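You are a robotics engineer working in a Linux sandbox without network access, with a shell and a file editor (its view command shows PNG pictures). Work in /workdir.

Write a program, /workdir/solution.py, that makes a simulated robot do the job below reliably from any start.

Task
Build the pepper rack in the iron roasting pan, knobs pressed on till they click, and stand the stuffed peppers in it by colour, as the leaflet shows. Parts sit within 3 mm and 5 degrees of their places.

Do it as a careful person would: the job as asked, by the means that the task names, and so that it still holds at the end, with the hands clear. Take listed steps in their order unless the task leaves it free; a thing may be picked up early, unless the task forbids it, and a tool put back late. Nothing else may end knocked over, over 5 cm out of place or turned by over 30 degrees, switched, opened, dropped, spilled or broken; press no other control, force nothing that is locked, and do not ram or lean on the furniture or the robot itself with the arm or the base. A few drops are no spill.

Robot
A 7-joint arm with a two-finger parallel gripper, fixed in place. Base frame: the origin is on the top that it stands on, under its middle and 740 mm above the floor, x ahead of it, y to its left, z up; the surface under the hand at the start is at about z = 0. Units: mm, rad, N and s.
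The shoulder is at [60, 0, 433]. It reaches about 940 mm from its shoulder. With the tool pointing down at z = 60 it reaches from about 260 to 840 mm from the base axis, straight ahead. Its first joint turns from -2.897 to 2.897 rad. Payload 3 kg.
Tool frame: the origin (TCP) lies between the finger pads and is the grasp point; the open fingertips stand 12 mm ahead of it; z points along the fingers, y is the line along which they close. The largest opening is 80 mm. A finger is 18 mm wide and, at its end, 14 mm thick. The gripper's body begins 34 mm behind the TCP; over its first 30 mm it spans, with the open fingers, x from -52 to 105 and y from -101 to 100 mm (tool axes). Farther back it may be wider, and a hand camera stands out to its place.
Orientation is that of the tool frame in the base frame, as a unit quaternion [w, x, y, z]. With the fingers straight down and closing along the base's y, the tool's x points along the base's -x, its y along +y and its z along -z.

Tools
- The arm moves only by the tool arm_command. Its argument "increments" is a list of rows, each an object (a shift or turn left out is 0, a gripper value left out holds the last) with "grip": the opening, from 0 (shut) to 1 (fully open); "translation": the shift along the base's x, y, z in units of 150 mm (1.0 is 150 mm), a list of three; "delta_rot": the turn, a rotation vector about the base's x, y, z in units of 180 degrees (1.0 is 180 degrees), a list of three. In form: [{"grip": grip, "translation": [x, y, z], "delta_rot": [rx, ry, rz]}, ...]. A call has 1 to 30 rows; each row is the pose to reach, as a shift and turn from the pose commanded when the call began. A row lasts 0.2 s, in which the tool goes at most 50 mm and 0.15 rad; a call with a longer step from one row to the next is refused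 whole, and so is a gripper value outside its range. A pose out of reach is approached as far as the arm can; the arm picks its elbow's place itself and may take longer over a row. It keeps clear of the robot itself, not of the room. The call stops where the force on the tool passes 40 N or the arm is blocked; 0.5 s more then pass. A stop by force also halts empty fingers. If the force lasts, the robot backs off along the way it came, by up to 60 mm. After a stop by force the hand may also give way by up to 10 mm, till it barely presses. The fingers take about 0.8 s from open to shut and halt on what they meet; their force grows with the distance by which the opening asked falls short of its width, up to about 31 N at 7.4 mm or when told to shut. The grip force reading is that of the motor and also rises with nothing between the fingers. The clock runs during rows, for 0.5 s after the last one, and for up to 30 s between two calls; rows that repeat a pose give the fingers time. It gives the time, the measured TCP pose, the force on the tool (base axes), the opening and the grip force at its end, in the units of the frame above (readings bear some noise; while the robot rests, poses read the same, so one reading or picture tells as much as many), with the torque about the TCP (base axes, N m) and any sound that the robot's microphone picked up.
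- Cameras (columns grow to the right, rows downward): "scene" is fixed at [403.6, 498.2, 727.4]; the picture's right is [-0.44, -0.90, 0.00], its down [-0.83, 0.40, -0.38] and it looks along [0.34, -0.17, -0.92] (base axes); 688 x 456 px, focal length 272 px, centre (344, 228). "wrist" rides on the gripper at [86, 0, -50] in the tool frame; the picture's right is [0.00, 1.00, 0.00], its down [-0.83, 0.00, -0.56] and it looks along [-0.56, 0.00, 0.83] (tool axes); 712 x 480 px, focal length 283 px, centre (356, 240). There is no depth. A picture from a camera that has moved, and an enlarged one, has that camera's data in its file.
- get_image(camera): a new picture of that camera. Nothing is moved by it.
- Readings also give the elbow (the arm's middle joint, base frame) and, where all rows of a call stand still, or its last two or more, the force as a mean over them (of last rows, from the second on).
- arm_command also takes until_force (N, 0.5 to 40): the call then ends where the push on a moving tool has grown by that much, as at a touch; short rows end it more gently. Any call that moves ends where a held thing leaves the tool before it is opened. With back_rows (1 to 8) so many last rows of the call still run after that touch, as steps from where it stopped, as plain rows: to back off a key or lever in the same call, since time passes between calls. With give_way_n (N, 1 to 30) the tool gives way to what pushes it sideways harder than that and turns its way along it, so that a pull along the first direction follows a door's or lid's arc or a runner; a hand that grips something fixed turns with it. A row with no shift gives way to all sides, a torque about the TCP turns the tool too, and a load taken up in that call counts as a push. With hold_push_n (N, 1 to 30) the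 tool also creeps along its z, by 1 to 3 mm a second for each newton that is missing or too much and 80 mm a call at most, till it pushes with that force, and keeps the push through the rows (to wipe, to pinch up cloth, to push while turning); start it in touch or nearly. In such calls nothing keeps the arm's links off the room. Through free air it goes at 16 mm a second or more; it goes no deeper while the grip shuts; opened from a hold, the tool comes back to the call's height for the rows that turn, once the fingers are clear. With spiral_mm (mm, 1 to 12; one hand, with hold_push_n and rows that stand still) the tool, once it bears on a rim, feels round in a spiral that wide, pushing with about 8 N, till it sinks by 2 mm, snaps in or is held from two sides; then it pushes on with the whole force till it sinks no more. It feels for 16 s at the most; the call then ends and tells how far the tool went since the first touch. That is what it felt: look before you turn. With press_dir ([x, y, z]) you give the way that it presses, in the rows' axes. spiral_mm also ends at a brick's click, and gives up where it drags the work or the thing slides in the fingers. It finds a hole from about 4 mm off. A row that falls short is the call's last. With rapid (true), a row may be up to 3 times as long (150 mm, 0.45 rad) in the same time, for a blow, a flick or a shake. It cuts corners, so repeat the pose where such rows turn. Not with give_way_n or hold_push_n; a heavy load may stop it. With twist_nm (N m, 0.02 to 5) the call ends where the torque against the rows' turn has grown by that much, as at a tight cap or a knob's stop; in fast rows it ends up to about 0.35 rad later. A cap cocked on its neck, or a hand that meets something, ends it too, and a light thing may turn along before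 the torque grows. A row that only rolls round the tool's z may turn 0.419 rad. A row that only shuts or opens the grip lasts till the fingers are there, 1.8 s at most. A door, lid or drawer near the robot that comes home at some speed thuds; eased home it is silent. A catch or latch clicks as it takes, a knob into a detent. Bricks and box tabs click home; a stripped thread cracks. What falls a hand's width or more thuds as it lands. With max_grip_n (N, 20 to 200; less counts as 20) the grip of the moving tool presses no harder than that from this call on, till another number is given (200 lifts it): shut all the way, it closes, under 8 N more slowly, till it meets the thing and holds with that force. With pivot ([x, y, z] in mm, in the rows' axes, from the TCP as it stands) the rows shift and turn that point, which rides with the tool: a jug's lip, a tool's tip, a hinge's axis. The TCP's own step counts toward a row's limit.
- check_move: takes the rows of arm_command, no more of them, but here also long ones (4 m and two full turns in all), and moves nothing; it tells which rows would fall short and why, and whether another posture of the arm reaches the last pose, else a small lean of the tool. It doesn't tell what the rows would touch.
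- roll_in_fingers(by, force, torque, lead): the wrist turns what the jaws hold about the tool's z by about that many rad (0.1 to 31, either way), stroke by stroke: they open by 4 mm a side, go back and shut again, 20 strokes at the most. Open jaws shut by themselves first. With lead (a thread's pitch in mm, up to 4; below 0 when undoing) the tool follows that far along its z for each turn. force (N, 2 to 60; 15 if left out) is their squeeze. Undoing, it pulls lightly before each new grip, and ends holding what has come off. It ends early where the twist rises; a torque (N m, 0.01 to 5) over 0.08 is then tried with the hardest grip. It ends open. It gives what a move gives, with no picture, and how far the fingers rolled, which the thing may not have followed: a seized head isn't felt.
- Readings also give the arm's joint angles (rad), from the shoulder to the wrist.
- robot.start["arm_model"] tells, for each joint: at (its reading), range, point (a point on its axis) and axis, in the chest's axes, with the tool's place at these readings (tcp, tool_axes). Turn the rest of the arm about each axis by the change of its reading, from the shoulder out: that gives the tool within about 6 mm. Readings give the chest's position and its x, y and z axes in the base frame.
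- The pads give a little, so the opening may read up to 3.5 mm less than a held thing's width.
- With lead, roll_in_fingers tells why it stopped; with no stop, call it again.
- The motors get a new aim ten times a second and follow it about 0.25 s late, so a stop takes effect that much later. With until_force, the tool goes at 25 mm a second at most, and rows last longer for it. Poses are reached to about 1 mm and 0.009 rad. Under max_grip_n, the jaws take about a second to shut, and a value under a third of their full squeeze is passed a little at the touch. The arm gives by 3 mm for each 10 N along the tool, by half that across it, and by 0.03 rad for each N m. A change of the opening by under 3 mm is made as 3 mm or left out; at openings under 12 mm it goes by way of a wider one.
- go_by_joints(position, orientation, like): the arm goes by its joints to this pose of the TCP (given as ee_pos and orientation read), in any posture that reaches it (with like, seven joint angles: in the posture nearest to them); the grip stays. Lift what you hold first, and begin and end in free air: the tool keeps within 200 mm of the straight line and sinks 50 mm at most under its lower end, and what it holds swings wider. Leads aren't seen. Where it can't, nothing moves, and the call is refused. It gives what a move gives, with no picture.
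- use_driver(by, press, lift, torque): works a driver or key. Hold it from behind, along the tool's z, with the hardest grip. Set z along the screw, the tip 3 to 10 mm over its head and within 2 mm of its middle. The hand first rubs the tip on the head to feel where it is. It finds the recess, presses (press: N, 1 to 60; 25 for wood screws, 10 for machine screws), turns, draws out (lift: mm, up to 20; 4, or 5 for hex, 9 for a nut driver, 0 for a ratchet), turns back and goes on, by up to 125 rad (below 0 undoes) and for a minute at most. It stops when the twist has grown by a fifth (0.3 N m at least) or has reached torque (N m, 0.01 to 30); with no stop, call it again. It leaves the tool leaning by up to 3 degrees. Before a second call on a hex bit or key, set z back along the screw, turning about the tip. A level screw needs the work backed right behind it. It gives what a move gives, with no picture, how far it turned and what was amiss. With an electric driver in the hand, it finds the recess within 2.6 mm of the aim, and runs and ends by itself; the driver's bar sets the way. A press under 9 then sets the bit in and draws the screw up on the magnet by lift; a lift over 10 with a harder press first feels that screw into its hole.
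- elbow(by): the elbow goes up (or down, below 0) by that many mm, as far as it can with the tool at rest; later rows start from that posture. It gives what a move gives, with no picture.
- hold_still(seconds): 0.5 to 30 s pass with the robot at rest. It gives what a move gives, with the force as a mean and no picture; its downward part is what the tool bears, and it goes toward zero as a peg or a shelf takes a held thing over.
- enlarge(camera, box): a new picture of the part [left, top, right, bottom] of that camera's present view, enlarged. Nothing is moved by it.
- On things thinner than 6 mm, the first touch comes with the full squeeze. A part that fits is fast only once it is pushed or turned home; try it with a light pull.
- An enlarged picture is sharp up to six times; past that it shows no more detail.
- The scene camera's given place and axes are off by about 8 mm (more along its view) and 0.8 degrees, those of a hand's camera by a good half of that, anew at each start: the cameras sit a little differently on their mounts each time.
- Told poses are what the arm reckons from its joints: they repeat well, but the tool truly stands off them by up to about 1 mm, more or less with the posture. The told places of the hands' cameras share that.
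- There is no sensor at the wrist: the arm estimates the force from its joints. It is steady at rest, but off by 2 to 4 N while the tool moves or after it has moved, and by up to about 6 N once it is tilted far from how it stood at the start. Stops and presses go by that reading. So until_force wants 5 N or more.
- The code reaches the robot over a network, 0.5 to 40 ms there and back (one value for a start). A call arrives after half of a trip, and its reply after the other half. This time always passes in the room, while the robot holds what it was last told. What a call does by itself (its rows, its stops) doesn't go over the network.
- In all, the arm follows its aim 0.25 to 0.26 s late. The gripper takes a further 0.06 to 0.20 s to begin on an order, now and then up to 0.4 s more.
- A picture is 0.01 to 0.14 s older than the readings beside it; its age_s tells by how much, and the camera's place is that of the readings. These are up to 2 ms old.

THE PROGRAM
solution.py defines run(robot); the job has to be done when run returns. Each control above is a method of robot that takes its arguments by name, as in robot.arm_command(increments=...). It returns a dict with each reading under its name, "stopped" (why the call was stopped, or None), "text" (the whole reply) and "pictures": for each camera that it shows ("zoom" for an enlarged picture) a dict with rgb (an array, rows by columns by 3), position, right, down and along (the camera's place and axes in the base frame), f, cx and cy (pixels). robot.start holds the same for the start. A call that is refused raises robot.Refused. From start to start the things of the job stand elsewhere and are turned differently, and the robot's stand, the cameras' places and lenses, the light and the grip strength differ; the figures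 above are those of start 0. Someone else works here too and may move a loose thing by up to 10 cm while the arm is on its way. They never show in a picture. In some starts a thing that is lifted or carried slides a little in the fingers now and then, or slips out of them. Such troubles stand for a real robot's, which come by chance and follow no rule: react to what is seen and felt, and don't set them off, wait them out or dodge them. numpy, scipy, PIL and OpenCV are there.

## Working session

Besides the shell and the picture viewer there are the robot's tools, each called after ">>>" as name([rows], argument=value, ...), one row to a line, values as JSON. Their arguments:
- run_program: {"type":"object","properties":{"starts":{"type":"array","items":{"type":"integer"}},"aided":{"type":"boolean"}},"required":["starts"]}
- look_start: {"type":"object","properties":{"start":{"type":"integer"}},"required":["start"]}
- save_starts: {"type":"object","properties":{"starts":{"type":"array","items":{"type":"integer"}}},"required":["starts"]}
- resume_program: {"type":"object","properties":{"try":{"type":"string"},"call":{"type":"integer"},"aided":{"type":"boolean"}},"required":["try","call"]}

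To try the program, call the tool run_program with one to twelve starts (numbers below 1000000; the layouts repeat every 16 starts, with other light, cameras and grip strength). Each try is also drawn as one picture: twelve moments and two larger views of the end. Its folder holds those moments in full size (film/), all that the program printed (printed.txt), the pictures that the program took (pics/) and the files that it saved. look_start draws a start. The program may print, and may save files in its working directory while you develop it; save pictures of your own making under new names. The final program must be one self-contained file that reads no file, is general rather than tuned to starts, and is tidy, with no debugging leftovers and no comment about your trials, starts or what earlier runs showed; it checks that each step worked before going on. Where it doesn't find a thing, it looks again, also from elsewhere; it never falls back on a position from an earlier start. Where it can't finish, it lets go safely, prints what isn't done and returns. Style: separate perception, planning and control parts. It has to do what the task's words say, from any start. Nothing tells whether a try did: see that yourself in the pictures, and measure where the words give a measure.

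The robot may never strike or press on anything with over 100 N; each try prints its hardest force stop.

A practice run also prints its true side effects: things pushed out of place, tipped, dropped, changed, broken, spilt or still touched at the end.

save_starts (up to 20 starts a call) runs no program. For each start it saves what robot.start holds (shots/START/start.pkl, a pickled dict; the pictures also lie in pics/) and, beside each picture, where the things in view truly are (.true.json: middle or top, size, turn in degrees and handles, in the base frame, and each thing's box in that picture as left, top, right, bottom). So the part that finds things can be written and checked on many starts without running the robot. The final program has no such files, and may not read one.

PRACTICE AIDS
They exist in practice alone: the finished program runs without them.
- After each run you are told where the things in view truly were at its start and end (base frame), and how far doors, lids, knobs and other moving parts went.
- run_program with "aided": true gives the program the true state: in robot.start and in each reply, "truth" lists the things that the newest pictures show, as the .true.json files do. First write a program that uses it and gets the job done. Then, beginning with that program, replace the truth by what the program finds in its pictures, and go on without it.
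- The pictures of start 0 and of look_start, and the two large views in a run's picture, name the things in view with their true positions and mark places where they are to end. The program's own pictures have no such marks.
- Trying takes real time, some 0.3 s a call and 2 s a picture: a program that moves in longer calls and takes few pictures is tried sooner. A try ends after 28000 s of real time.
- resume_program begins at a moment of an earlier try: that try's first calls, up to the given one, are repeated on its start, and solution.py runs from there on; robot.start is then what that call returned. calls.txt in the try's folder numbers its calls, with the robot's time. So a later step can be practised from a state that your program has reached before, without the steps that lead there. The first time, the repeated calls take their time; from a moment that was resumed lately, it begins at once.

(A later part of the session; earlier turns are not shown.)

View /workdir/m0.png

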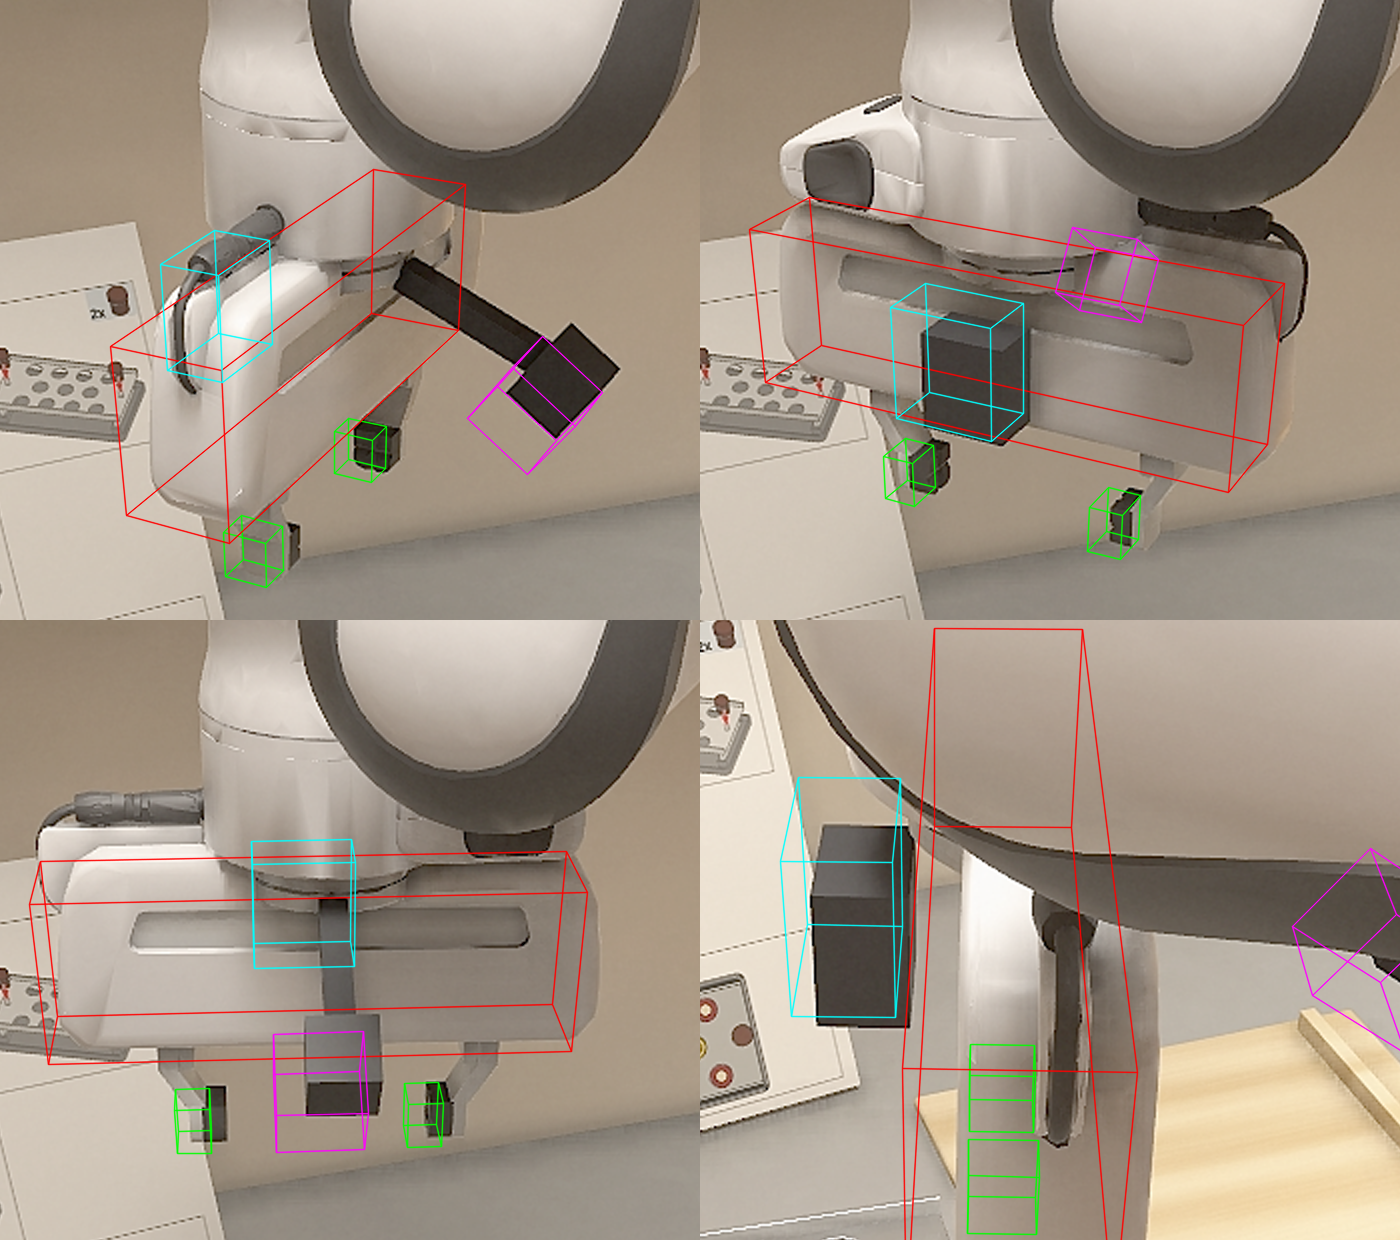

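```bash
cd /workdir && ls -la . dev runs && cat dev/exp_lib.py && cat dev/exp3.py
```

```text
.:
total 8208
drwxr-xr-x  7 agent agent    4096 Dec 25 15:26 .
drwxr-xr-x 22 root  root     4096 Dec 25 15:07 ..
drwxr-xr-x  2 agent agent    4096 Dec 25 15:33 dev
-rw-r--r--  1 agent agent 1944180 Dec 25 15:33 m0.png
-rw-r--r--  1 agent agent 2395894 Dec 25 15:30 m1.png
-rw-r--r--  1 agent agent 2256883 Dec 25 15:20 m2.png
-rw-r--r--  1 agent agent 1761959 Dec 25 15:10 m3.png
-rw-r--r--  1 agent agent     400 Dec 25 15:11 mont.py
drwxr-xr-x  2 agent agent    4096 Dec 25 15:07 pics
drwxr-xr-x 10 agent agent    4096 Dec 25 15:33 runs
drwxr-xr-x 18 agent agent    4096 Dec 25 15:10 shots
-rw-r--r--  1 agent agent    4503 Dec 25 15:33 solution.py
drwxr-xr-x  3 agent agent    4096 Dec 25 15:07 start0

dev:
total 60
drwxr-xr-x 2 agent agent 4096 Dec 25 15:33 .
drwxr-xr-x 7 agent agent 4096 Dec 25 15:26 ..
-rw-r--r-- 1 agent agent 6225 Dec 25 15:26 exp3.py
-rw-r--r-- 1 agent agent 2718 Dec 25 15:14 exp_lib.py
-rw-r--r-- 1 agent agent 2634 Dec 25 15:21 m1.py
-rw-r--r-- 1 agent agent 2680 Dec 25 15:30 m1b.py
-rw-r--r-- 1 agent agent 2422 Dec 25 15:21 m2.py
-rw-r--r-- 1 agent agent  832 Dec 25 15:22 m3.py
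-rw-r--r-- 1 agent agent 1706 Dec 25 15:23 m4.py
-rw-r--r-- 1 agent agent 1301 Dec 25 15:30 m5.py
-rw-r--r-- 1 agent agent 1305 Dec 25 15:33 m6.py
-rw-r--r-- 1 agent agent 2269 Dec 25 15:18 meas.py
-rw-r--r-- 1 agent agent  192 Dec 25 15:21 panx.npy
-rw-r--r-- 1 agent agent  541 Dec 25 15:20 show.py

runs:
total 40
drwxr-xr-x 10 agent agent 4096 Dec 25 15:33 .
drwxr-xr-x  7 agent agent 4096 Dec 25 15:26 ..
drwxr-xr-x  4 agent agent 4096 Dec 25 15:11 002_start0
drwxr-xr-x  4 agent agent 4096 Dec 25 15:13 003_start0
drwxr-xr-x  4 agent agent 4096 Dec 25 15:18 004_start0
drwxr-xr-x  4 agent agent 4096 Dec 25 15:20 005_start4
drwxr-xr-x  4 agent agent 4096 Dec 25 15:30 006_start4
drwxr-xr-x  4 agent agent 4096 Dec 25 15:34 007_start0
drwxr-xr-x  4 agent agent 4096 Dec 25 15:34 007_start10
drwxr-xr-x  4 agent agent 4096 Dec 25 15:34 007_start15
import numpy as np, time, pickle
from scipy.spatial.transform import Rotation as Rot
def q2R(q): return Rot.from_quat([q[1],q[2],q[3],q[0]]).as_matrix()
def Rz(a): return Rot.from_rotvec([0,0,a]).as_matrix()
R0=np.diag([-1.,1,-1])
def toolR(yaw,lean=0.):
    return Rz(yaw)@Rot.from_rotvec([0,-lean,0]).as_matrix()@R0
class Arm:
    def __init__(s,robot):
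        s.r=robot; s.last=robot.start
        s.p=np.array(robot.start['ee_pos']); s.R=q2R(robot.start['orientation']); s.log=[]
    def rows(s,p,R,step=45,grip=None,settle=0):
        d=np.array(p,float)-s.p; w=Rot.from_matrix(R@s.R.T).as_rotvec()
        n=max(1,int(np.ceil(max(np.linalg.norm(d)/step,np.linalg.norm(w)/0.14))))
        rows=[dict(translation=list(d*k/n/150),delta_rot=list(w*k/n/np.pi)) for k in range(1,n+1)]
        rows+=[dict(rows[-1]) for _ in range(settle)]
        if grip is not None:
            for r in rows: r['grip']=grip/80
        return rows
    def go(s,p,R=None,step=45,grip=None,settle=0,tag='',**kw):
        R=s.R if R is None else R
        t=time.time()
        r=s.r.arm_command(increments=s.rows(p,R,step,grip,settle),**kw)
        s.last=r
        short=[v for k,v in r.items() if k.startswith('out of reach')]
        if short: print('SHORT',short)
        if r['stopped'] or short: s.p=np.array(r['ee_pos']); s.R=q2R(r['orientation'])
        else: s.p=np.array(p,float); s.R=R
        print(tag,'want',np.round(p,1),'got',r['ee_pos'],'rot err',np.round(Rot.from_matrix(q2R(r['orientation'])@R.T).as_rotvec(),4),'F',r['wrist_force'],'w',r['gripper_width'],r['finger_force'],'t',r['time_s'],'stop',r['stopped'],'wall',round(time.time()-t,1))
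        return r
    def keep(s,tag,r):
        s.log.append((tag,{k:(dict((c,dict(p)) for c,p in v.items()) if k=='pictures' else v) for k,v in r.items()}))
    def save(s): pickle.dump(s.log,open('log.pkl','wb'))
    def shot(s,tag,box=None,cam='wrist'):
        r=s.r.get_image(camera=cam) if box is None else s.r.enlarge(camera=cam,box=[float(b) for b in box])
        p=dict(list(r['pictures'].values())[0]); p['tag']=tag; p['ee_pos']=s.last['ee_pos']; p['orientation']=s.last['orientation']; p['width']=s.last['gripper_width']; p['truth']=r.get('truth'); p['joints']=s.last['joint angles']
        s.log.append(p); return p
    def zoom(s,tag,c,k,cam='wrist'):
        R=q2R(s.last['orientation']); o=np.array(s.last['ee_pos'])+R@[86,0,-50]
        v=np.array(c)-o; z=v@(R@[-0.563,0,0.8265]); u=356+282.8*(v@R[:,1])/z; w=240+282.8*(v@(R@[-0.8265,0,-0.563]))/z
        u=np.clip(u,356/k,712-356/k); w=np.clip(w,240/k,480-240/k)
        return s.shot(tag,[u-356/k,w-240/k,u+356/k,w+240/k])
    def hold(s,t=0.5):
        s.last=s.r.hold_still(seconds=t); return s.last
import numpy as np, time, pickle
from scipy.spatial.transform import Rotation as Rot
def q2R(q): return Rot.from_quat([q[1],q[2],q[3],q[0]]).as_matrix()
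def Rz(a): return Rot.from_rotvec([0,0,a]).as_matrix()
R0=np.diag([-1.,1,-1])
def toolR(yaw,lean=0.):
    return Rz(yaw)@Rot.from_rotvec([0,-lean,0]).as_matrix()@R0
class Arm:
    def __init__(s,robot):
        s.r=robot; s.last=robot.start
        s.p=np.array(robot.start['ee_pos']); s.R=q2R(robot.start['orientation']); s.log=[]
    def rows(s,p,R,step=45,grip=None,settle=0):
        d=np.array(p,float)-s.p; w=Rot.from_matrix(R@s.R.T).as_rotvec()
        n=max(1,int(np.ceil(max(np.linalg.norm(d)/step,np.linalg.norm(w)/0.14))))
        rows=[dict(translation=list(d*k/n/150),delta_rot=list(w*k/n/np.pi)) for k in range(1,n+1)]
        rows+=[dict(rows[-1]) for _ in range(settle)]
        if grip is not None:
            for r in rows: r['grip']=grip/80
        return rows
    def go(s,p,R=None,step=45,grip=None,settle=0,tag='',**kw):
        R=s.R if R is None else R
        t=time.time()
        r=s.r.arm_command(increments=s.rows(p,R,step,grip,settle),**kw)
        s.last=r
        short=[v for k,v in r.items() if k.startswith('out of reach')]
        if short: print('SHORT',short)
        if r['stopped'] or short: s.p=np.array(r['ee_pos']); s.R=q2R(r['orientation'])
        else: s.p=np.array(p,float); s.R=R
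        print(tag,'want',np.round(p,1),'got',r['ee_pos'],'rot err',np.round(Rot.from_matrix(q2R(r['orientation'])@R.T).as_rotvec(),4),'F',r['wrist_force'],'w',r['gripper_width'],r['finger_force'],'t',r['time_s'],'stop',r['stopped'],'wall',round(time.time()-t,1))
        return r
    def keep(s,tag,r):
        s.log.append((tag,{k:(dict((c,dict(p)) for c,p in v.items()) if k=='pictures' else v) for k,v in r.items()}))
    def save(s): pickle.dump(s.log,open('log.pkl','wb'))
    def shot(s,tag,box=None,cam='wrist'):
        r=s.r.get_image(camera=cam) if box is None else s.r.enlarge(camera=cam,box=[float(b) for b in box])
        p=dict(list(r['pictures'].values())[0]); p['tag']=tag; p['ee_pos']=s.last['ee_pos']; p['orientation']=s.last['orientation']; p['width']=s.last['gripper_width']; p['truth']=r.get('truth'); p['joints']=s.last['joint angles']
        s.log.append(p); return p
    def zoom(s,tag,c,k,cam='wrist'):
        R=q2R(s.last['orientation']); o=np.array(s.last['ee_pos'])+R@[86,0,-50]
        v=np.array(c)-o; z=v@(R@[-0.563,0,0.8265]); u=356+282.8*(v@R[:,1])/z; w=240+282.8*(v@(R@[-0.8265,0,-0.563]))/z
        u=np.clip(u,356/k,712-356/k); w=np.clip(w,240/k,480-240/k)
        return s.shot(tag,[u-356/k,w-240/k,u+356/k,w+240/k])
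    def hold(s,t=0.5):
        s.last=s.r.hold_still(seconds=t); return s.last
def run(robot):
    a=Arm(robot); d=np.radians
    sc=robot.start['pictures']['scene']
    def szoom(tag,c,k):
        v=np.array(c)-sc['position']; z=v@sc['along']; u=sc['cx']+sc['f']*(v@sc['right'])/z; w=sc['cy']+sc['f']*(v@sc['down'])/z
        u=np.clip(u,344/k,688-344/k); w=np.clip(w,228/k,456-228/k)
        a.shot(tag,[u-344/k,w-228/k,u+344/k,w+228/k],'scene')
    def txt(r): print('    ',{k:v for k,v in r.items() if k not in('text','truth','pictures','time_s','ee_pos','orientation','chest position','chest axes','elbow','wrist_force','gripper_width','finger_force','stopped')})
    def at(xy,z): return np.r_[xy[:2],z]+[0.27,0.6,0]
    def grip(w,**kw): txt(a.go(a.p,grip=w,settle=1,tag='grip',**kw))
    pan=np.array([530.94,131.89,0]); py=-2.443; Rp=Rz(py)
    for leg,sx in (((360.71,26.84),-114),((311.39,-22.76),114)):
        R=toolR(-2.354+np.pi/2)
        a.go(at(leg,100),R,grip=30,settle=2,tag='hover'); a.shot('leghover')
        a.go(at(leg,40),step=20,settle=2,tag='down'); a.shot('legdown'); grip(0); a.shot('leggrip')
        txt(a.go(at(leg,110),step=15,settle=3,tag='lift')); a.shot('legheld')
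        s=pan+Rp@[sx,0,0]
        a.go(at(s,110),toolR(py+np.pi/2),settle=2); a.go(at(s,62),step=20,settle=2); a.shot('legover'); szoom('legover',a.p,5)
        txt(a.go(at(s,30),step=3,settle=2,until_force=10,tag='insert')); a.shot('legin'); szoom('legin',a.p,5)
        grip(24); a.go(at(s,130),step=30,settle=2); a.shot('legdone')
    pl=np.array([392.27,-153.87,0]); R=toolR(-2.353+np.pi/2)
    a.go(at(pl,130),R,settle=1,grip=80); a.go(at(pl,55),step=20,settle=2,tag='hover'); a.shot('platehover')
    txt(a.go(at(pl,25),step=4,settle=2,until_force=8,tag='down')); grip(0); a.shot('plategrip')
    txt(a.go(at(pl,130),step=12,settle=3,tag='lift')); a.shot('plateheld'); szoom('plateheld',a.p,3)
    a.go(at(pan,130),toolR(py+np.pi/2),step=30,settle=2); a.go(at(pan,75),step=15,settle=2); a.shot('plateover'); szoom('plateover',a.p,3)
    txt(a.go(at(pan,42),step=3,settle=2,until_force=10,tag='insert')); a.shot('platein'); szoom('platein',a.p,3)
    grip(80); txt(a.go(at(pan,150),step=15,settle=2)); a.shot('platedone')
    kn=np.array([303.6,-77,0]); a.go(at(kn,150),toolR(d(-45))); a.go(at(kn,70),settle=2,grip=50); a.shot('knobhover')
    a.go(at(kn,32),step=10,settle=2); grip(0); a.shot('knobgrip'); txt(a.go(at(kn,130),step=15,settle=3)); a.shot('knobheld')
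    a.go([350,200,300],toolR(d(25))); a.hold(); szoom('knobheld',a.p,6);  szoom('hand',a.p+[0,0,50],2.5)
    s=pan+Rp@[114,0,0]; a.go(at(s,130),toolR(py+np.pi/2)); a.go(at(s,95),step=15,settle=2); a.shot('knobover')
    txt(a.go(at(s,62),step=2,settle=2,until_force=10,tag='insert')); a.shot('knobin')
    txt(a.go(at(s,56),step=1,settle=2,until_force=20,tag='press')); a.shot('knobin'); szoom('knobin',a.p,5)
    grip(50); a.go(at(s,150),step=30,settle=2); a.shot('knobdone')
    pe=np.array([683.4,357.4,0]); a.go(at(pe,150),toolR(0)); a.go(at(pe,100),settle=2,grip=42); a.shot('pephover')
    a.go(at(pe,68),step=10,settle=2); grip(0,max_grip_n=20); a.shot('pepgrip'); txt(a.go(at(pe,170),step=15,settle=3)); a.shot('pepheld')
    a.go([350,200,300],toolR(d(25))); a.hold(); szoom('pepheld',a.p+[0,0,-20],6); a.shot('pepheld')
    a.go(at(pan,170),toolR(py+np.pi/2)); a.go(at(pan,120),step=15,settle=2); a.shot('pepover')
    txt(a.go(at(pan,64),step=4,settle=2,until_force=6,tag='insert')); a.shot('pepin')
    grip(40); a.go(at(pan,200),step=30,settle=2); a.shot('pepdone'); szoom('done',pan,3)
    a.save()
```

```bash
cd /workdir && cat dev/meas.py dev/m1.py dev/m2.py dev/show.py mont.py
```

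```text
import numpy as np, cv2, pickle
from scipy.spatial.transform import Rotation as Rot
from scipy.optimize import least_squares
from scipy import ndimage as ndi
def q2R(q): return Rot.from_quat([q[1],q[2],q[3],q[0]]).as_matrix()
def Rz(a): return Rot.from_rotvec([0,0,a]).as_matrix()
def cam(p,cal=np.zeros(6)):
    R=np.array([p['right'],p['down'],p['along']]).T
    u,_,vt=np.linalg.svd(R); R=u@vt
    return np.array(p['position'])+R@cal[:3], R@Rot.from_rotvec(cal[3:6]).as_matrix()
def proj(p,X,cal=np.zeros(6)):
    o,R=cam(p,cal); c=(np.asarray(X,float)-o)@R
    return np.stack([p['cx']+p['f']*c[...,0]/c[...,2],p['cy']+p['f']*c[...,1]/c[...,2]],-1)
def back(p,uv,z,cal=np.zeros(6)):
    o,R=cam(p,cal); uv=np.asarray(uv,float)
    d=np.stack([(uv[...,0]-p['cx'])/p['f'],(uv[...,1]-p['cy'])/p['f'],np.ones(uv.shape[:-1])],-1)@R.T
    return o+d*((z-o[2])/d[...,2])[...,None]
def bird(p,c,yaw,z,hx,hy,res,cal=np.zeros(6)):
    xs=np.arange(-hx,hx,res); ys=np.arange(hy,-hy,-res)
    X,Y=np.meshgrid(xs,ys); P=np.stack([X,Y,0*X],-1)@Rz(yaw).T+[c[0],c[1],z]
    uv=proj(p,P,cal).astype(np.float32)-0.5
    return cv2.remap(p['rgb'],uv[...,0],uv[...,1],cv2.INTER_CUBIC)
MOUNT_R=Rot.from_rotvec([-0.4676,-0.4682,1.5196]).as_matrix()
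def edge_points(p,X,T,cal,reach,pol=None,ch=None,sig=0.8):
    """find edges near projected model points; returns uv found, normals, strength"""
    uv=proj(p,X,cal); t=proj(p,X+0.1*T,cal)-uv; t/=np.linalg.norm(t,axis=1,keepdims=True)+1e-12
    n=np.stack([-t[:,1],t[:,0]],1)
    s=np.arange(-reach-1,reach+1.01,0.25)
    if '_img' not in p: p['_img']=cv2.GaussianBlur(p['rgb'].astype(np.float32),(0,0),sig)
    prof=0
    for k in (-1,0,1):
        q=(uv[:,None]+s[None,:,None]*n[:,None]+k*t[:,None]-0.5).astype(np.float32)
        prof=prof+cv2.remap(p['_img'],q[...,0],q[...,1],cv2.INTER_CUBIC,borderMode=cv2.BORDER_REPLICATE)/3
    g=(prof[:,4:]-prof[:,:-4]); s=s[2:-2]
    g=np.linalg.norm(g,axis=2) if ch is None else g@ch
    i=np.clip(g.argmax(1),1,len(s)-2); r=np.arange(len(X))
    a,b,c=g[r,i-1],g[r,i],g[r,i+1]
    off=s[i]+0.25*np.clip(0.5*(a-c)/np.minimum(a-2*b+c,-1e-6),-1,1)
    h,w=p['rgb'].shape[:2]
    ok=(uv[:,0]>4)&(uv[:,0]<w-4)&(uv[:,1]>4)&(uv[:,1]<h-4)&(i>1)&(i<len(s)-2)&(b>4)
    return uv+off[:,None]*n,n,b,ok
import sys; sys.path.insert(0,'dev')
from meas import *
np.set_printoptions(suppress=True,linewidth=200)
L=pickle.load(open(sys.argv[1],'rb'))
V=[p for p in L if p['tag'].startswith('plate')]
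H=np.array([(x,y) for y in(-1,1) for x in(-1.5,-.5,.5,1.5)]+[(-1,0),(0,0),(1,0)])
ang=np.arange(40)*2*np.pi/40; C=np.stack([np.cos(ang),np.sin(ang),0*ang],1); T=np.stack([-np.sin(ang),np.cos(ang),0*ang],1)
def model(x):
    px,py,yaw,z,pitch,row,rad,pinx,pinr,th=x[6:16]
    cs=np.r_[H*[pitch,row],[[pinx,0],[-pinx,0]]]; rs=np.r_[[rad]*11,pinr,pinr]
    P=np.concatenate([np.r_[c,0]+r*C for c,r in zip(cs,rs)])@Rz(yaw).T+[px,py,z]
    return P,np.tile(T,(13,1))@Rz(yaw).T,np.tile(C,(13,1))@Rz(yaw).T
t=[t for t in V[0]['truth'] if 'plate' in t['name']][0]
x=np.r_[np.zeros(6),t['centre'][:2],np.radians(t['yaw']),25,50,44,15.4,114,4.8,2,0,0]
# coarse from blobs
obs=[]
for p in V:
    b=bird(p,x[6:8],x[8],25,140,80,0.25); hsv=cv2.cvtColor(b,cv2.COLOR_RGB2HSV)
    m=(cv2.GaussianBlur(hsv[...,1],(0,0),2)>70).astype(np.uint8)
    n,lab,st,ce=cv2.connectedComponentsWithStats(m)
    for s,c in zip(st,ce):
        if 9000<s[4]<14000 and abs(s[2]-s[3])<15:
            q=np.array([c[0]*.25-140,80-c[1]*.25]); k=np.linalg.norm(H*[50,44]-q,axis=1).argmin()
            obs.append((p,proj(p,Rz(x[8])@np.r_[q,0]+[x[6],x[7],25]),k))
def f(y): return np.r_[np.concatenate([proj(p,Rz(y[8])@np.r_[H[k]*[50,44],0]+[y[6],y[7],25],y[:6])-uv for p,uv,k in obs]),y[:3]/5,y[3:6]/0.01]
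x[:9]=least_squares(f,x[:9]).x; print(np.round(x,4))
for reach in (4,2.5,2.5):
    P,Tt,N=model(x); M=[]
    for p in V:
        uv,n,b,ok=edge_points(p,P,Tt,x[:6],reach)
        o,_=cam(p,x[:6]); d=P-o; far=np.maximum(0,(d*N).sum(1)/-d[:,2])
        M.append((p,uv[ok],n[ok],ok,far[ok]))
    def f(y):
        P,Tt,N=model(y); out=[]
        for p,uv,n,ok,far in M:
            Q=P[ok].copy(); Q[:,2]-=y[15]*(far>0)
            q=proj(p,Q,y[:6]); e=(q-[p['cx'],p['cy']])/p['f']; q=[p['cx'],p['cy']]+p['f']*e*(1+y[16]*(e**2).sum(1,keepdims=True)+y[17])
            out.append(((q-uv)*n).sum(1))
        return np.r_[np.concatenate(out),(y[9]-25)*float(sys.argv[2]),y[17]*1e5,(y[10]-50)*1e4]
    r=least_squares(f,x,loss='soft_l1',f_scale=0.3,x_scale='jac'); x=r.x
    print(np.round(x,4),np.degrees(x[8]),np.median(abs(r.fun)))
k=0
for p,uv,n,ok,far in M:
    e=r.fun[k:k+len(uv)]; k+=len(uv); P,Tt,N=model(x)
    A=(N[ok]@Rz(x[8]))[:,:2]; sc=np.linalg.norm(P.mean(0)-p['position'])/p['f']
    print(p['tag'],len(uv),np.round(np.median(abs(e)),3),np.round(np.linalg.lstsq(np.c_[A,np.ones(len(A))],np.clip(e,-1,1)*sc,rcond=None)[0],3))
np.save(sys.argv[1]+'.cal.npy',x[:6])
import sys; sys.path.insert(0,'dev')
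from meas import *
np.set_printoptions(suppress=True,linewidth=200)
L=pickle.load(open('runs/005_start4/log.pkl','rb')); cal=np.load('runs/005_start4/log.pkl.cal.npy')
def rrect(a,b,r,z,n=24):
    P=[];T=[]
    for sx,sy,a0 in((1,1,0),(-1,1,1),(-1,-1,2),(1,-1,3)):
        for t in (a0+np.array([.25,.5,.75]))*np.pi/2:
            P.append([sx*(a-r)+r*np.cos(t),sy*(b-r)+r*np.sin(t),z]);T.append([-np.sin(t),np.cos(t),0])
    for t in np.linspace(-.95,.95,n):
        for s in(1,-1):
            P.append([t*(a-r),s*b,z]);T.append([-s,0,0]);P.append([s*a,t*(b-r),z]);T.append([0,s,0])
    return np.array(P),np.array(T)
def fit(V,model,x,reaches,ch=None,sig=0.8,prior=None):
    for reach in reaches:
        M=[]
        for p in V:
            P,T=model(x,p); uv,n,b,ok=edge_points(p,P,T,cal,reach,ch=ch); M.append((p,uv[ok],n[ok],ok))
        def f(y): return np.r_[np.concatenate([((proj(p,model(y,p)[0][ok],cal)-uv)*n).sum(1) for p,uv,n,ok in M]),(y-x)*0.01]
        r=least_squares(f,x,loss='cauchy',f_scale=0.5,x_scale='jac'); x=r.x
    print(np.round(x,3),np.median(abs(r.fun)))
    k=0
    for p,uv,n,ok in M:
        e=r.fun[k:k+len(uv)]; k+=len(uv); P,T=model(x,p); A=np.c_[T[ok,1],-T[ok,0]]; sc=np.linalg.norm(P.mean(0)-p['position'])/p['f']; g=abs(e)<2
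        if g.sum()>5: print('  ',p['tag'],len(uv),np.round(np.median(abs(e)),3),np.round(np.linalg.lstsq(np.c_[A,np.ones(len(A))][g],e[g]*sc,rcond=None)[0],3))
    return x
if __name__=='__main__':
    def pan(x,p):
        P,T=rrect(x[3],x[4],x[5],x[6]); R=Rz(x[2]); P=P@R.T+[x[0],x[1],0]; T=T@R.T
        d=P-cam(p,cal)[0]; n=np.cross(d,T); n/=np.linalg.norm(n,axis=1,keepdims=True); N=np.c_[T[:,1],-T[:,0],0*T[:,0]]
        n*=np.sign((n*N).sum(1))[:,None]
        return P-x[7]*N+x[7]*n,T
    x=fit([p for p in L if p['tag'] in('pan','panz')],pan,np.array([531,133,np.radians(-140),135,80,12,18,2.]),(6,3,2.5,2),ch=np.array([1,1,1.])/1.7)
    np.save('dev/panx.npy',x)
    def leg(x,p):
        out=[]
        for k in (0,3):
            P,T=rrect(x[6],x[7],0.01,x[8]); P=P[12:];T=T[12:]; g=abs(rrect(4,55,0.01,0)[0][12:,1])>10; R=Rz(x[k+2]); out.append((P[g]@R.T+[x[k],x[k+1],0],T[g]@R.T))
        return np.r_[out[0][0],out[1][0]],np.r_[out[0][1],out[1][1]]
    a=np.radians(-135)
    x=fit([p for p in L if p['tag'] in('legz',)],leg,np.array([361,28,a,312,-22,a,4,55,50.]),(12,6,3,2.5,2),ch=np.array([0,0,-1.]))
import sys,pickle,cv2,numpy as np
L=pickle.load(open(sys.argv[1],'rb')); out=sys.argv[2]; cols=int(sys.argv[3])
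sel=[]
for a in sys.argv[4:]:
    if a.isdigit(): sel.append(int(a))
    else: sel+=[i for i,p in enumerate(L) if p['tag']==a]
ims=[]
for i in sel:
    im=cv2.resize(L[i]['rgb'][:,:,::-1].copy(),(712,480)); cv2.putText(im,f"{i} {L[i]['tag']}",(3,14),0,0.5,(255,0,255),1); ims.append(im)
while len(ims)%cols: ims.append(np.zeros_like(ims[0]))
cv2.imwrite(out,np.vstack([np.hstack(ims[i:i+cols]) for i in range(0,len(ims),cols)]))
import sys,cv2,numpy as np
out=sys.argv[1]; cols=int(sys.argv[2]); fs=sys.argv[3:]
ims=[cv2.imread(f) for f in fs]
h,w=ims[0].shape[:2]
ims=[cv2.resize(i,(w,h)) for i in ims]
for i,f in zip(ims,fs): cv2.putText(i,f.split('/')[-1],(3,14),0,0.5,(255,0,255),1)
while len(ims)%cols: ims.append(np.zeros_like(ims[0]))
cv2.imwrite(out,np.vstack([np.hstack(ims[i:i+cols]) for i in range(0,len(ims),cols)]))
```

View /workdir/start0/pics/000_scene.png

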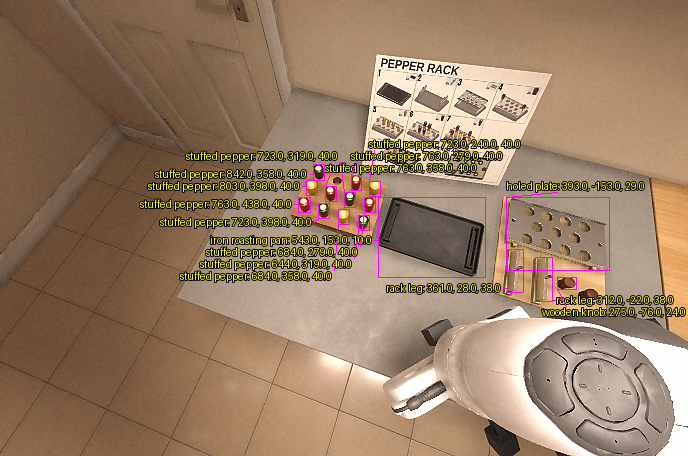

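```bash
cd /workdir && python3 - <<'E'
import json,pickle
t=json.load(open('shots/0/pics/'+sorted(__import__('os').listdir('shots/0/pics'))[0])) 
import os
print(os.listdir('shots/0/pics'))
for f in os.listdir('shots/0/pics'):
    if 'scene.true' in f:
        t=json.load(open('shots/0/pics/'+f))
        for x in (t if isinstance(t,list) else t.get('things',t)): print(x)
s=pickle.load(open('shots/0/start.pkl','rb'))
print(s.keys()); print(s['arm_model'])
print({k:v for k,v in s['pictures']['scene'].items() if k!='rgb'})
E
```

```text
['000_wrist.true.json', '000_scene.png', '000_wrist.json', '000_scene.json', '000_scene.true.json', '000_wrist.png']
{'name': 'iron roasting pan', 'centre': [543.0, 153.0, 10.0], 'size': [270.0, 160.0, 20.0], 'yaw': -136.0, 'tilt': 0, 'foot_top_z': [0.0, 20.0], 'box': [378, 197, 485, 277]}
{'name': 'rack leg', 'centre': [361.0, 28.0, 38.0], 'size': [8.0, 110.0, 60.0], 'yaw': -135.0, 'tilt': 0, 'foot_top_z': [8.0, 68.0], 'box': [507, 249, 523, 292]}
{'name': 'rack leg', 'centre': [312.0, -22.0, 38.0], 'size': [8.0, 110.0, 60.0], 'yaw': -135.0, 'tilt': 0, 'foot_top_z': [8.0, 68.0], 'box': [535, 257, 552, 301]}
{'name': 'holed plate', 'centre': [393.0, -153.0, 29.0], 'size': [256.0, 136.0, 13.0], 'yaw': -135.0, 'tilt': 0, 'foot_top_z': [22.0, 35.0], 'box': [506, 197, 609, 270]}
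{'name': 'stuffed pepper', 'centre': [763.0, 438.0, 40.0], 'size': [29.0, 27.0, 70.0], 'yaw': -135.0, 'tilt': 0, 'foot_top_z': [5.0, 75.0], 'box': [298, 197, 310, 212]}
{'name': 'stuffed pepper', 'centre': [763.0, 358.0, 40.0], 'size': [29.0, 27.0, 70.0], 'yaw': -135.0, 'tilt': 0, 'foot_top_z': [5.0, 75.0], 'box': [325, 186, 336, 201]}
{'name': 'stuffed pepper', 'centre': [684.0, 279.0, 40.0], 'size': [29.0, 27.0, 70.0], 'yaw': -135.0, 'tilt': 0, 'foot_top_z': [5.0, 75.0], 'box': [364, 197, 375, 212]}
{'name': 'stuffed pepper', 'centre': [763.0, 279.0, 40.0], 'size': [29.0, 27.0, 70.0], 'yaw': -135.0, 'tilt': 0, 'foot_top_z': [5.0, 75.0], 'box': [351, 175, 361, 190]}
{'name': 'stuffed pepper', 'centre': [723.0, 398.0, 40.0], 'size': [29.0, 27.0, 70.0], 'yaw': -135.0, 'tilt': 0, 'foot_top_z': [5.0, 75.0], 'box': [318, 203, 329, 218]}
{'name': 'stuffed pepper', 'centre': [644.0, 319.0, 40.0], 'size': [29.0, 27.0, 70.0], 'yaw': -135.0, 'tilt': 0, 'foot_top_z': [5.0, 75.0], 'box': [358, 215, 369, 230]}
{'name': 'stuffed pepper', 'centre': [842.0, 358.0, 40.0], 'size': [29.0, 27.0, 70.0], 'yaw': -135.0, 'tilt': 0, 'foot_top_z': [5.0, 75.0], 'box': [313, 164, 324, 180]}
{'name': 'stuffed pepper', 'centre': [723.0, 319.0, 40.0], 'size': [29.0, 27.0, 70.0], 'yaw': -135.0, 'tilt': 0, 'foot_top_z': [5.0, 75.0], 'box': [344, 192, 355, 207]}
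{'name': 'stuffed pepper', 'centre': [684.0, 358.0, 40.0], 'size': [29.0, 27.0, 70.0], 'yaw': -135.0, 'tilt': 0, 'foot_top_z': [5.0, 75.0], 'box': [338, 209, 349, 224]}
{'name': 'stuffed pepper', 'centre': [803.0, 398.0, 40.0], 'size': [29.0, 27.0, 70.0], 'yaw': -135.0, 'tilt': 0, 'foot_top_z': [5.0, 75.0], 'box': [306, 180, 317, 195]}
{'name': 'stuffed pepper', 'centre': [723.0, 240.0, 40.0], 'size': [29.0, 27.0, 70.0], 'yaw': -135.0, 'tilt': 0, 'foot_top_z': [5.0, 75.0], 'box': [369, 181, 380, 196]}
{'name': 'wooden knob', 'centre': [275.0, -76.0, 24.0], 'size': [28.0, 28.0, 32.0], 'yaw': -110.0, 'tilt': 0, 'foot_top_z': [8.0, 40.0], 'box': [557, 277, 576, 289]}
dict_keys(['stopped', 'text', 'time_s', 'ee_pos', 'orientation', 'wrist_force', 'moment', 'gripper_width', 'finger_force', 'joint angles', 'elbow', 'chest position', 'chest axes', 'pictures', 'arm_model'])
{'at': [0.96534, 0.03648, 0.00611, 2.55446, -0.0007, 0.5503, 0.97232], 'range': [[-2.86234, 2.86234], [-1.72788, 1.72788], [-2.86234, 2.86234], [0.10472, 3.03687], [-2.86234, 2.86234], [-0.57596, 3.12414], [-3.64774, 2.07694]], 'point': [[60.0, 0.0, 0.0], [60.0, 0.0, 0.0], [66.6, 9.5, 315.8], [113.1, 77.6, 312.8], [266.0, 301.6, 28.8], [266.0, 301.6, 28.8], [315.6, 374.3, -78.2]], 'axis': [[0.0, 0.0, 1.0], [-0.8223, 0.5691, 0.0], [0.0208, 0.03, 0.9993], [-0.8258, 0.564, 0.0002], [0.295, 0.4322, -0.8522], [-0.8261, 0.5635, -0.0002], [0.0004, 0.0002, -1.0]], 'slides': [False, False, False, False, False, False, False], 'tcp': [315.7, 374.3, -178.2], 'tool_axes': [[-1.0, 0.0001, -0.0004], [0.0001, 1.0, 0.0002], [0.0004, 0.0002, -1.0]]}
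{'position': array([403.6, 498.2, 727.4]), 'right': array([-0.4369, -0.8995,  0.    ]), 'down': array([-0.8314,  0.4039, -0.3818]), 'along': array([ 0.3434, -0.1668, -0.9243]), 'f': 271.5, 'cx': 344.0, 'cy': 228.0, 'age_s': 0.108}
```

```bash
cd /workdir && python3 - <<'E'
import json,pickle,cv2,numpy as np
ims=[]
for i in range(16):
    s=pickle.load(open(f'shots/{i}/start.pkl','rb'))
    im=s['pictures']['scene']['rgb'][:,:,::-1].copy()
    im=cv2.resize(im,(516,342),interpolation=cv2.INTER_AREA)
    cv2.putText(im,str(i),(3,20),0,0.7,(255,0,255),2); ims.append(im)
    t=json.load(open(f'shots/{i}/pics/000_scene.true.json'))
    t=t if isinstance(t,list) else t['things']
    t2=json.load(open(f'shots/{i}/pics/000_wrist.true.json')); t2=t2 if isinstance(t2,list) else t2['things']
    seen={}
    for x in t+t2: seen[(x['name'],tuple(x['centre']))]=x
    d={}
    for x in seen.values(): d.setdefault(x['name'],[]).append(x)
    f=lambda n:[(int(x['centre'][0]),int(x['centre'][1]),int(x['yaw'])) for x in d.get(n,[])]
    pe=np.array([x['centre'] for x in d.get('stuffed pepper',[])])
    print(i,'ee',np.round(s['ee_pos']).astype(int),'cam',np.round(s['pictures']['scene']['position']).astype(int),'pan',f('iron roasting pan'),'plate',f('holed plate'),'leg',f('rack leg'),'knob',[k[:2] for k in f('wooden knob')],'pep',len(pe),np.round(pe.mean(0)[:2]).astype(int) if len(pe) else '')
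cv2.imwrite('m0.png',np.vstack([np.hstack(ims[i:i+4]) for i in range(0,16,4)]))
E
```

```text
0 ee [316 374 255] cam [404 498 727] pan [(543, 153, -136)] plate [(393, -153, -135)] leg [(361, 28, -135), (312, -22, -135)] knob [(275, -76)] pep 11 [738 340]
1 ee [420 121 336] cam [  53 -493  726] pan [(278, -95, -137)] plate [(146, -400, -135)] leg [(114, -220, -135), (64, -269, -135)] knob [(28, -337)] pep 11 [490  93]
2 ee [ 394 -354  335] cam [397 494 729] pan [(396, 0, -141)] plate [(239, -295, -138)] leg [(217, -113, -138), (165, -160, -138)] knob [(105, -225)] pep 11 [596 199]
3 ee [452 -40 331] cam [  56 -497  569] pan [(373, -78, 135)] plate [(167, -353, -135)] leg [(136, -172, -135), (86, -222, -135)] knob [(37, -271)] pep 11 [526 128]
4 ee [ 456 -166  310] cam [224 492 571] pan [(531, 133, -140)] plate [(393, -153, -135)] leg [(361, 28, -135), (312, -22, -135)] knob [(304, -76)] pep 11 [738 340]
5 ee [262 381 249] cam [395 645 569] pan [(283, 72, -89)] plate [(386, -230, -90)] leg [(236, -125, -90), (236, -195, -90)] knob [(236, -265)] pep 11 [281 362]
6 ee [497 245 266] cam [222 494 568] pan [(528, 138, -128)] plate [(393, -153, -135)] leg [(361, 28, -135), (312, -22, -135)] knob [(266, -115)] pep 11 [738 340]
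7 ee [ 303 -379  257] cam [401 494 729] pan [(325, -58, -136)] plate [(181, -365, -135)] leg [(149, -185, -135), (100, -234, -135)] knob [(50, -284)] pep 11 [526 128]
8 ee [ 473 -108  313] cam [399 495 728] pan [(555, 148, -136)] plate [(383, -152, -137)] leg [(357, 29, -137), (306, -19, -137)] knob [(255, -67)] pep 11 [738 341]
9 ee [558  49 246] cam [403 644 729] pan [(543, 134, -141)] plate [(381, -137, -135)] leg [(350, 44, -135), (301, -6, -135)] knob [(263, -76)] pep 11 [738 340]
10 ee [442 278 328] cam [ 225 -494  730] pan [(492, -109, -46)] plate [(791, -243, -46)] leg [(611, -273, -46), (659, -323, -46)] knob [(705, -407)] pep 11 [296 101]
11 ee [450 333 317] cam [ 51 494 728] pan [(304, 201, -166)] plate [(386, -130, -90)] leg [(236, -25, -90), (236, -95, -90)] knob [(236, -165)] pep 11 [281 462]
12 ee [406 145 330] cam [  55 -497  728] pan [(336, -136, -132)] plate [(146, -400, -135)] leg [(114, -220, -135), (64, -269, -135)] knob [(44, -323)] pep 11 [490  93]
13 ee [485 280 287] cam [222 643 730] pan [(534, 135, -131)] plate [(393, -153, -135)] leg [(361, 28, -135), (312, -22, -135)] knob [(291, -68)] pep 11 [738 340]
14 ee [516 217 269] cam [  54 -497  568] pan [(281, -91, -130)] plate [(146, -400, -135)] leg [(114, -220, -135), (64, -269, -135)] knob [(15, -319)] pep 11 [490  93]
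15 ee [262 483 278] cam [ 402 -642  731] pan [(264, 178, -89)] plate [(366, -129, -89)] leg [(215, -27, -89), (216, -97, -89)] knob [(245, -170)] pep 11 [281 462]
```

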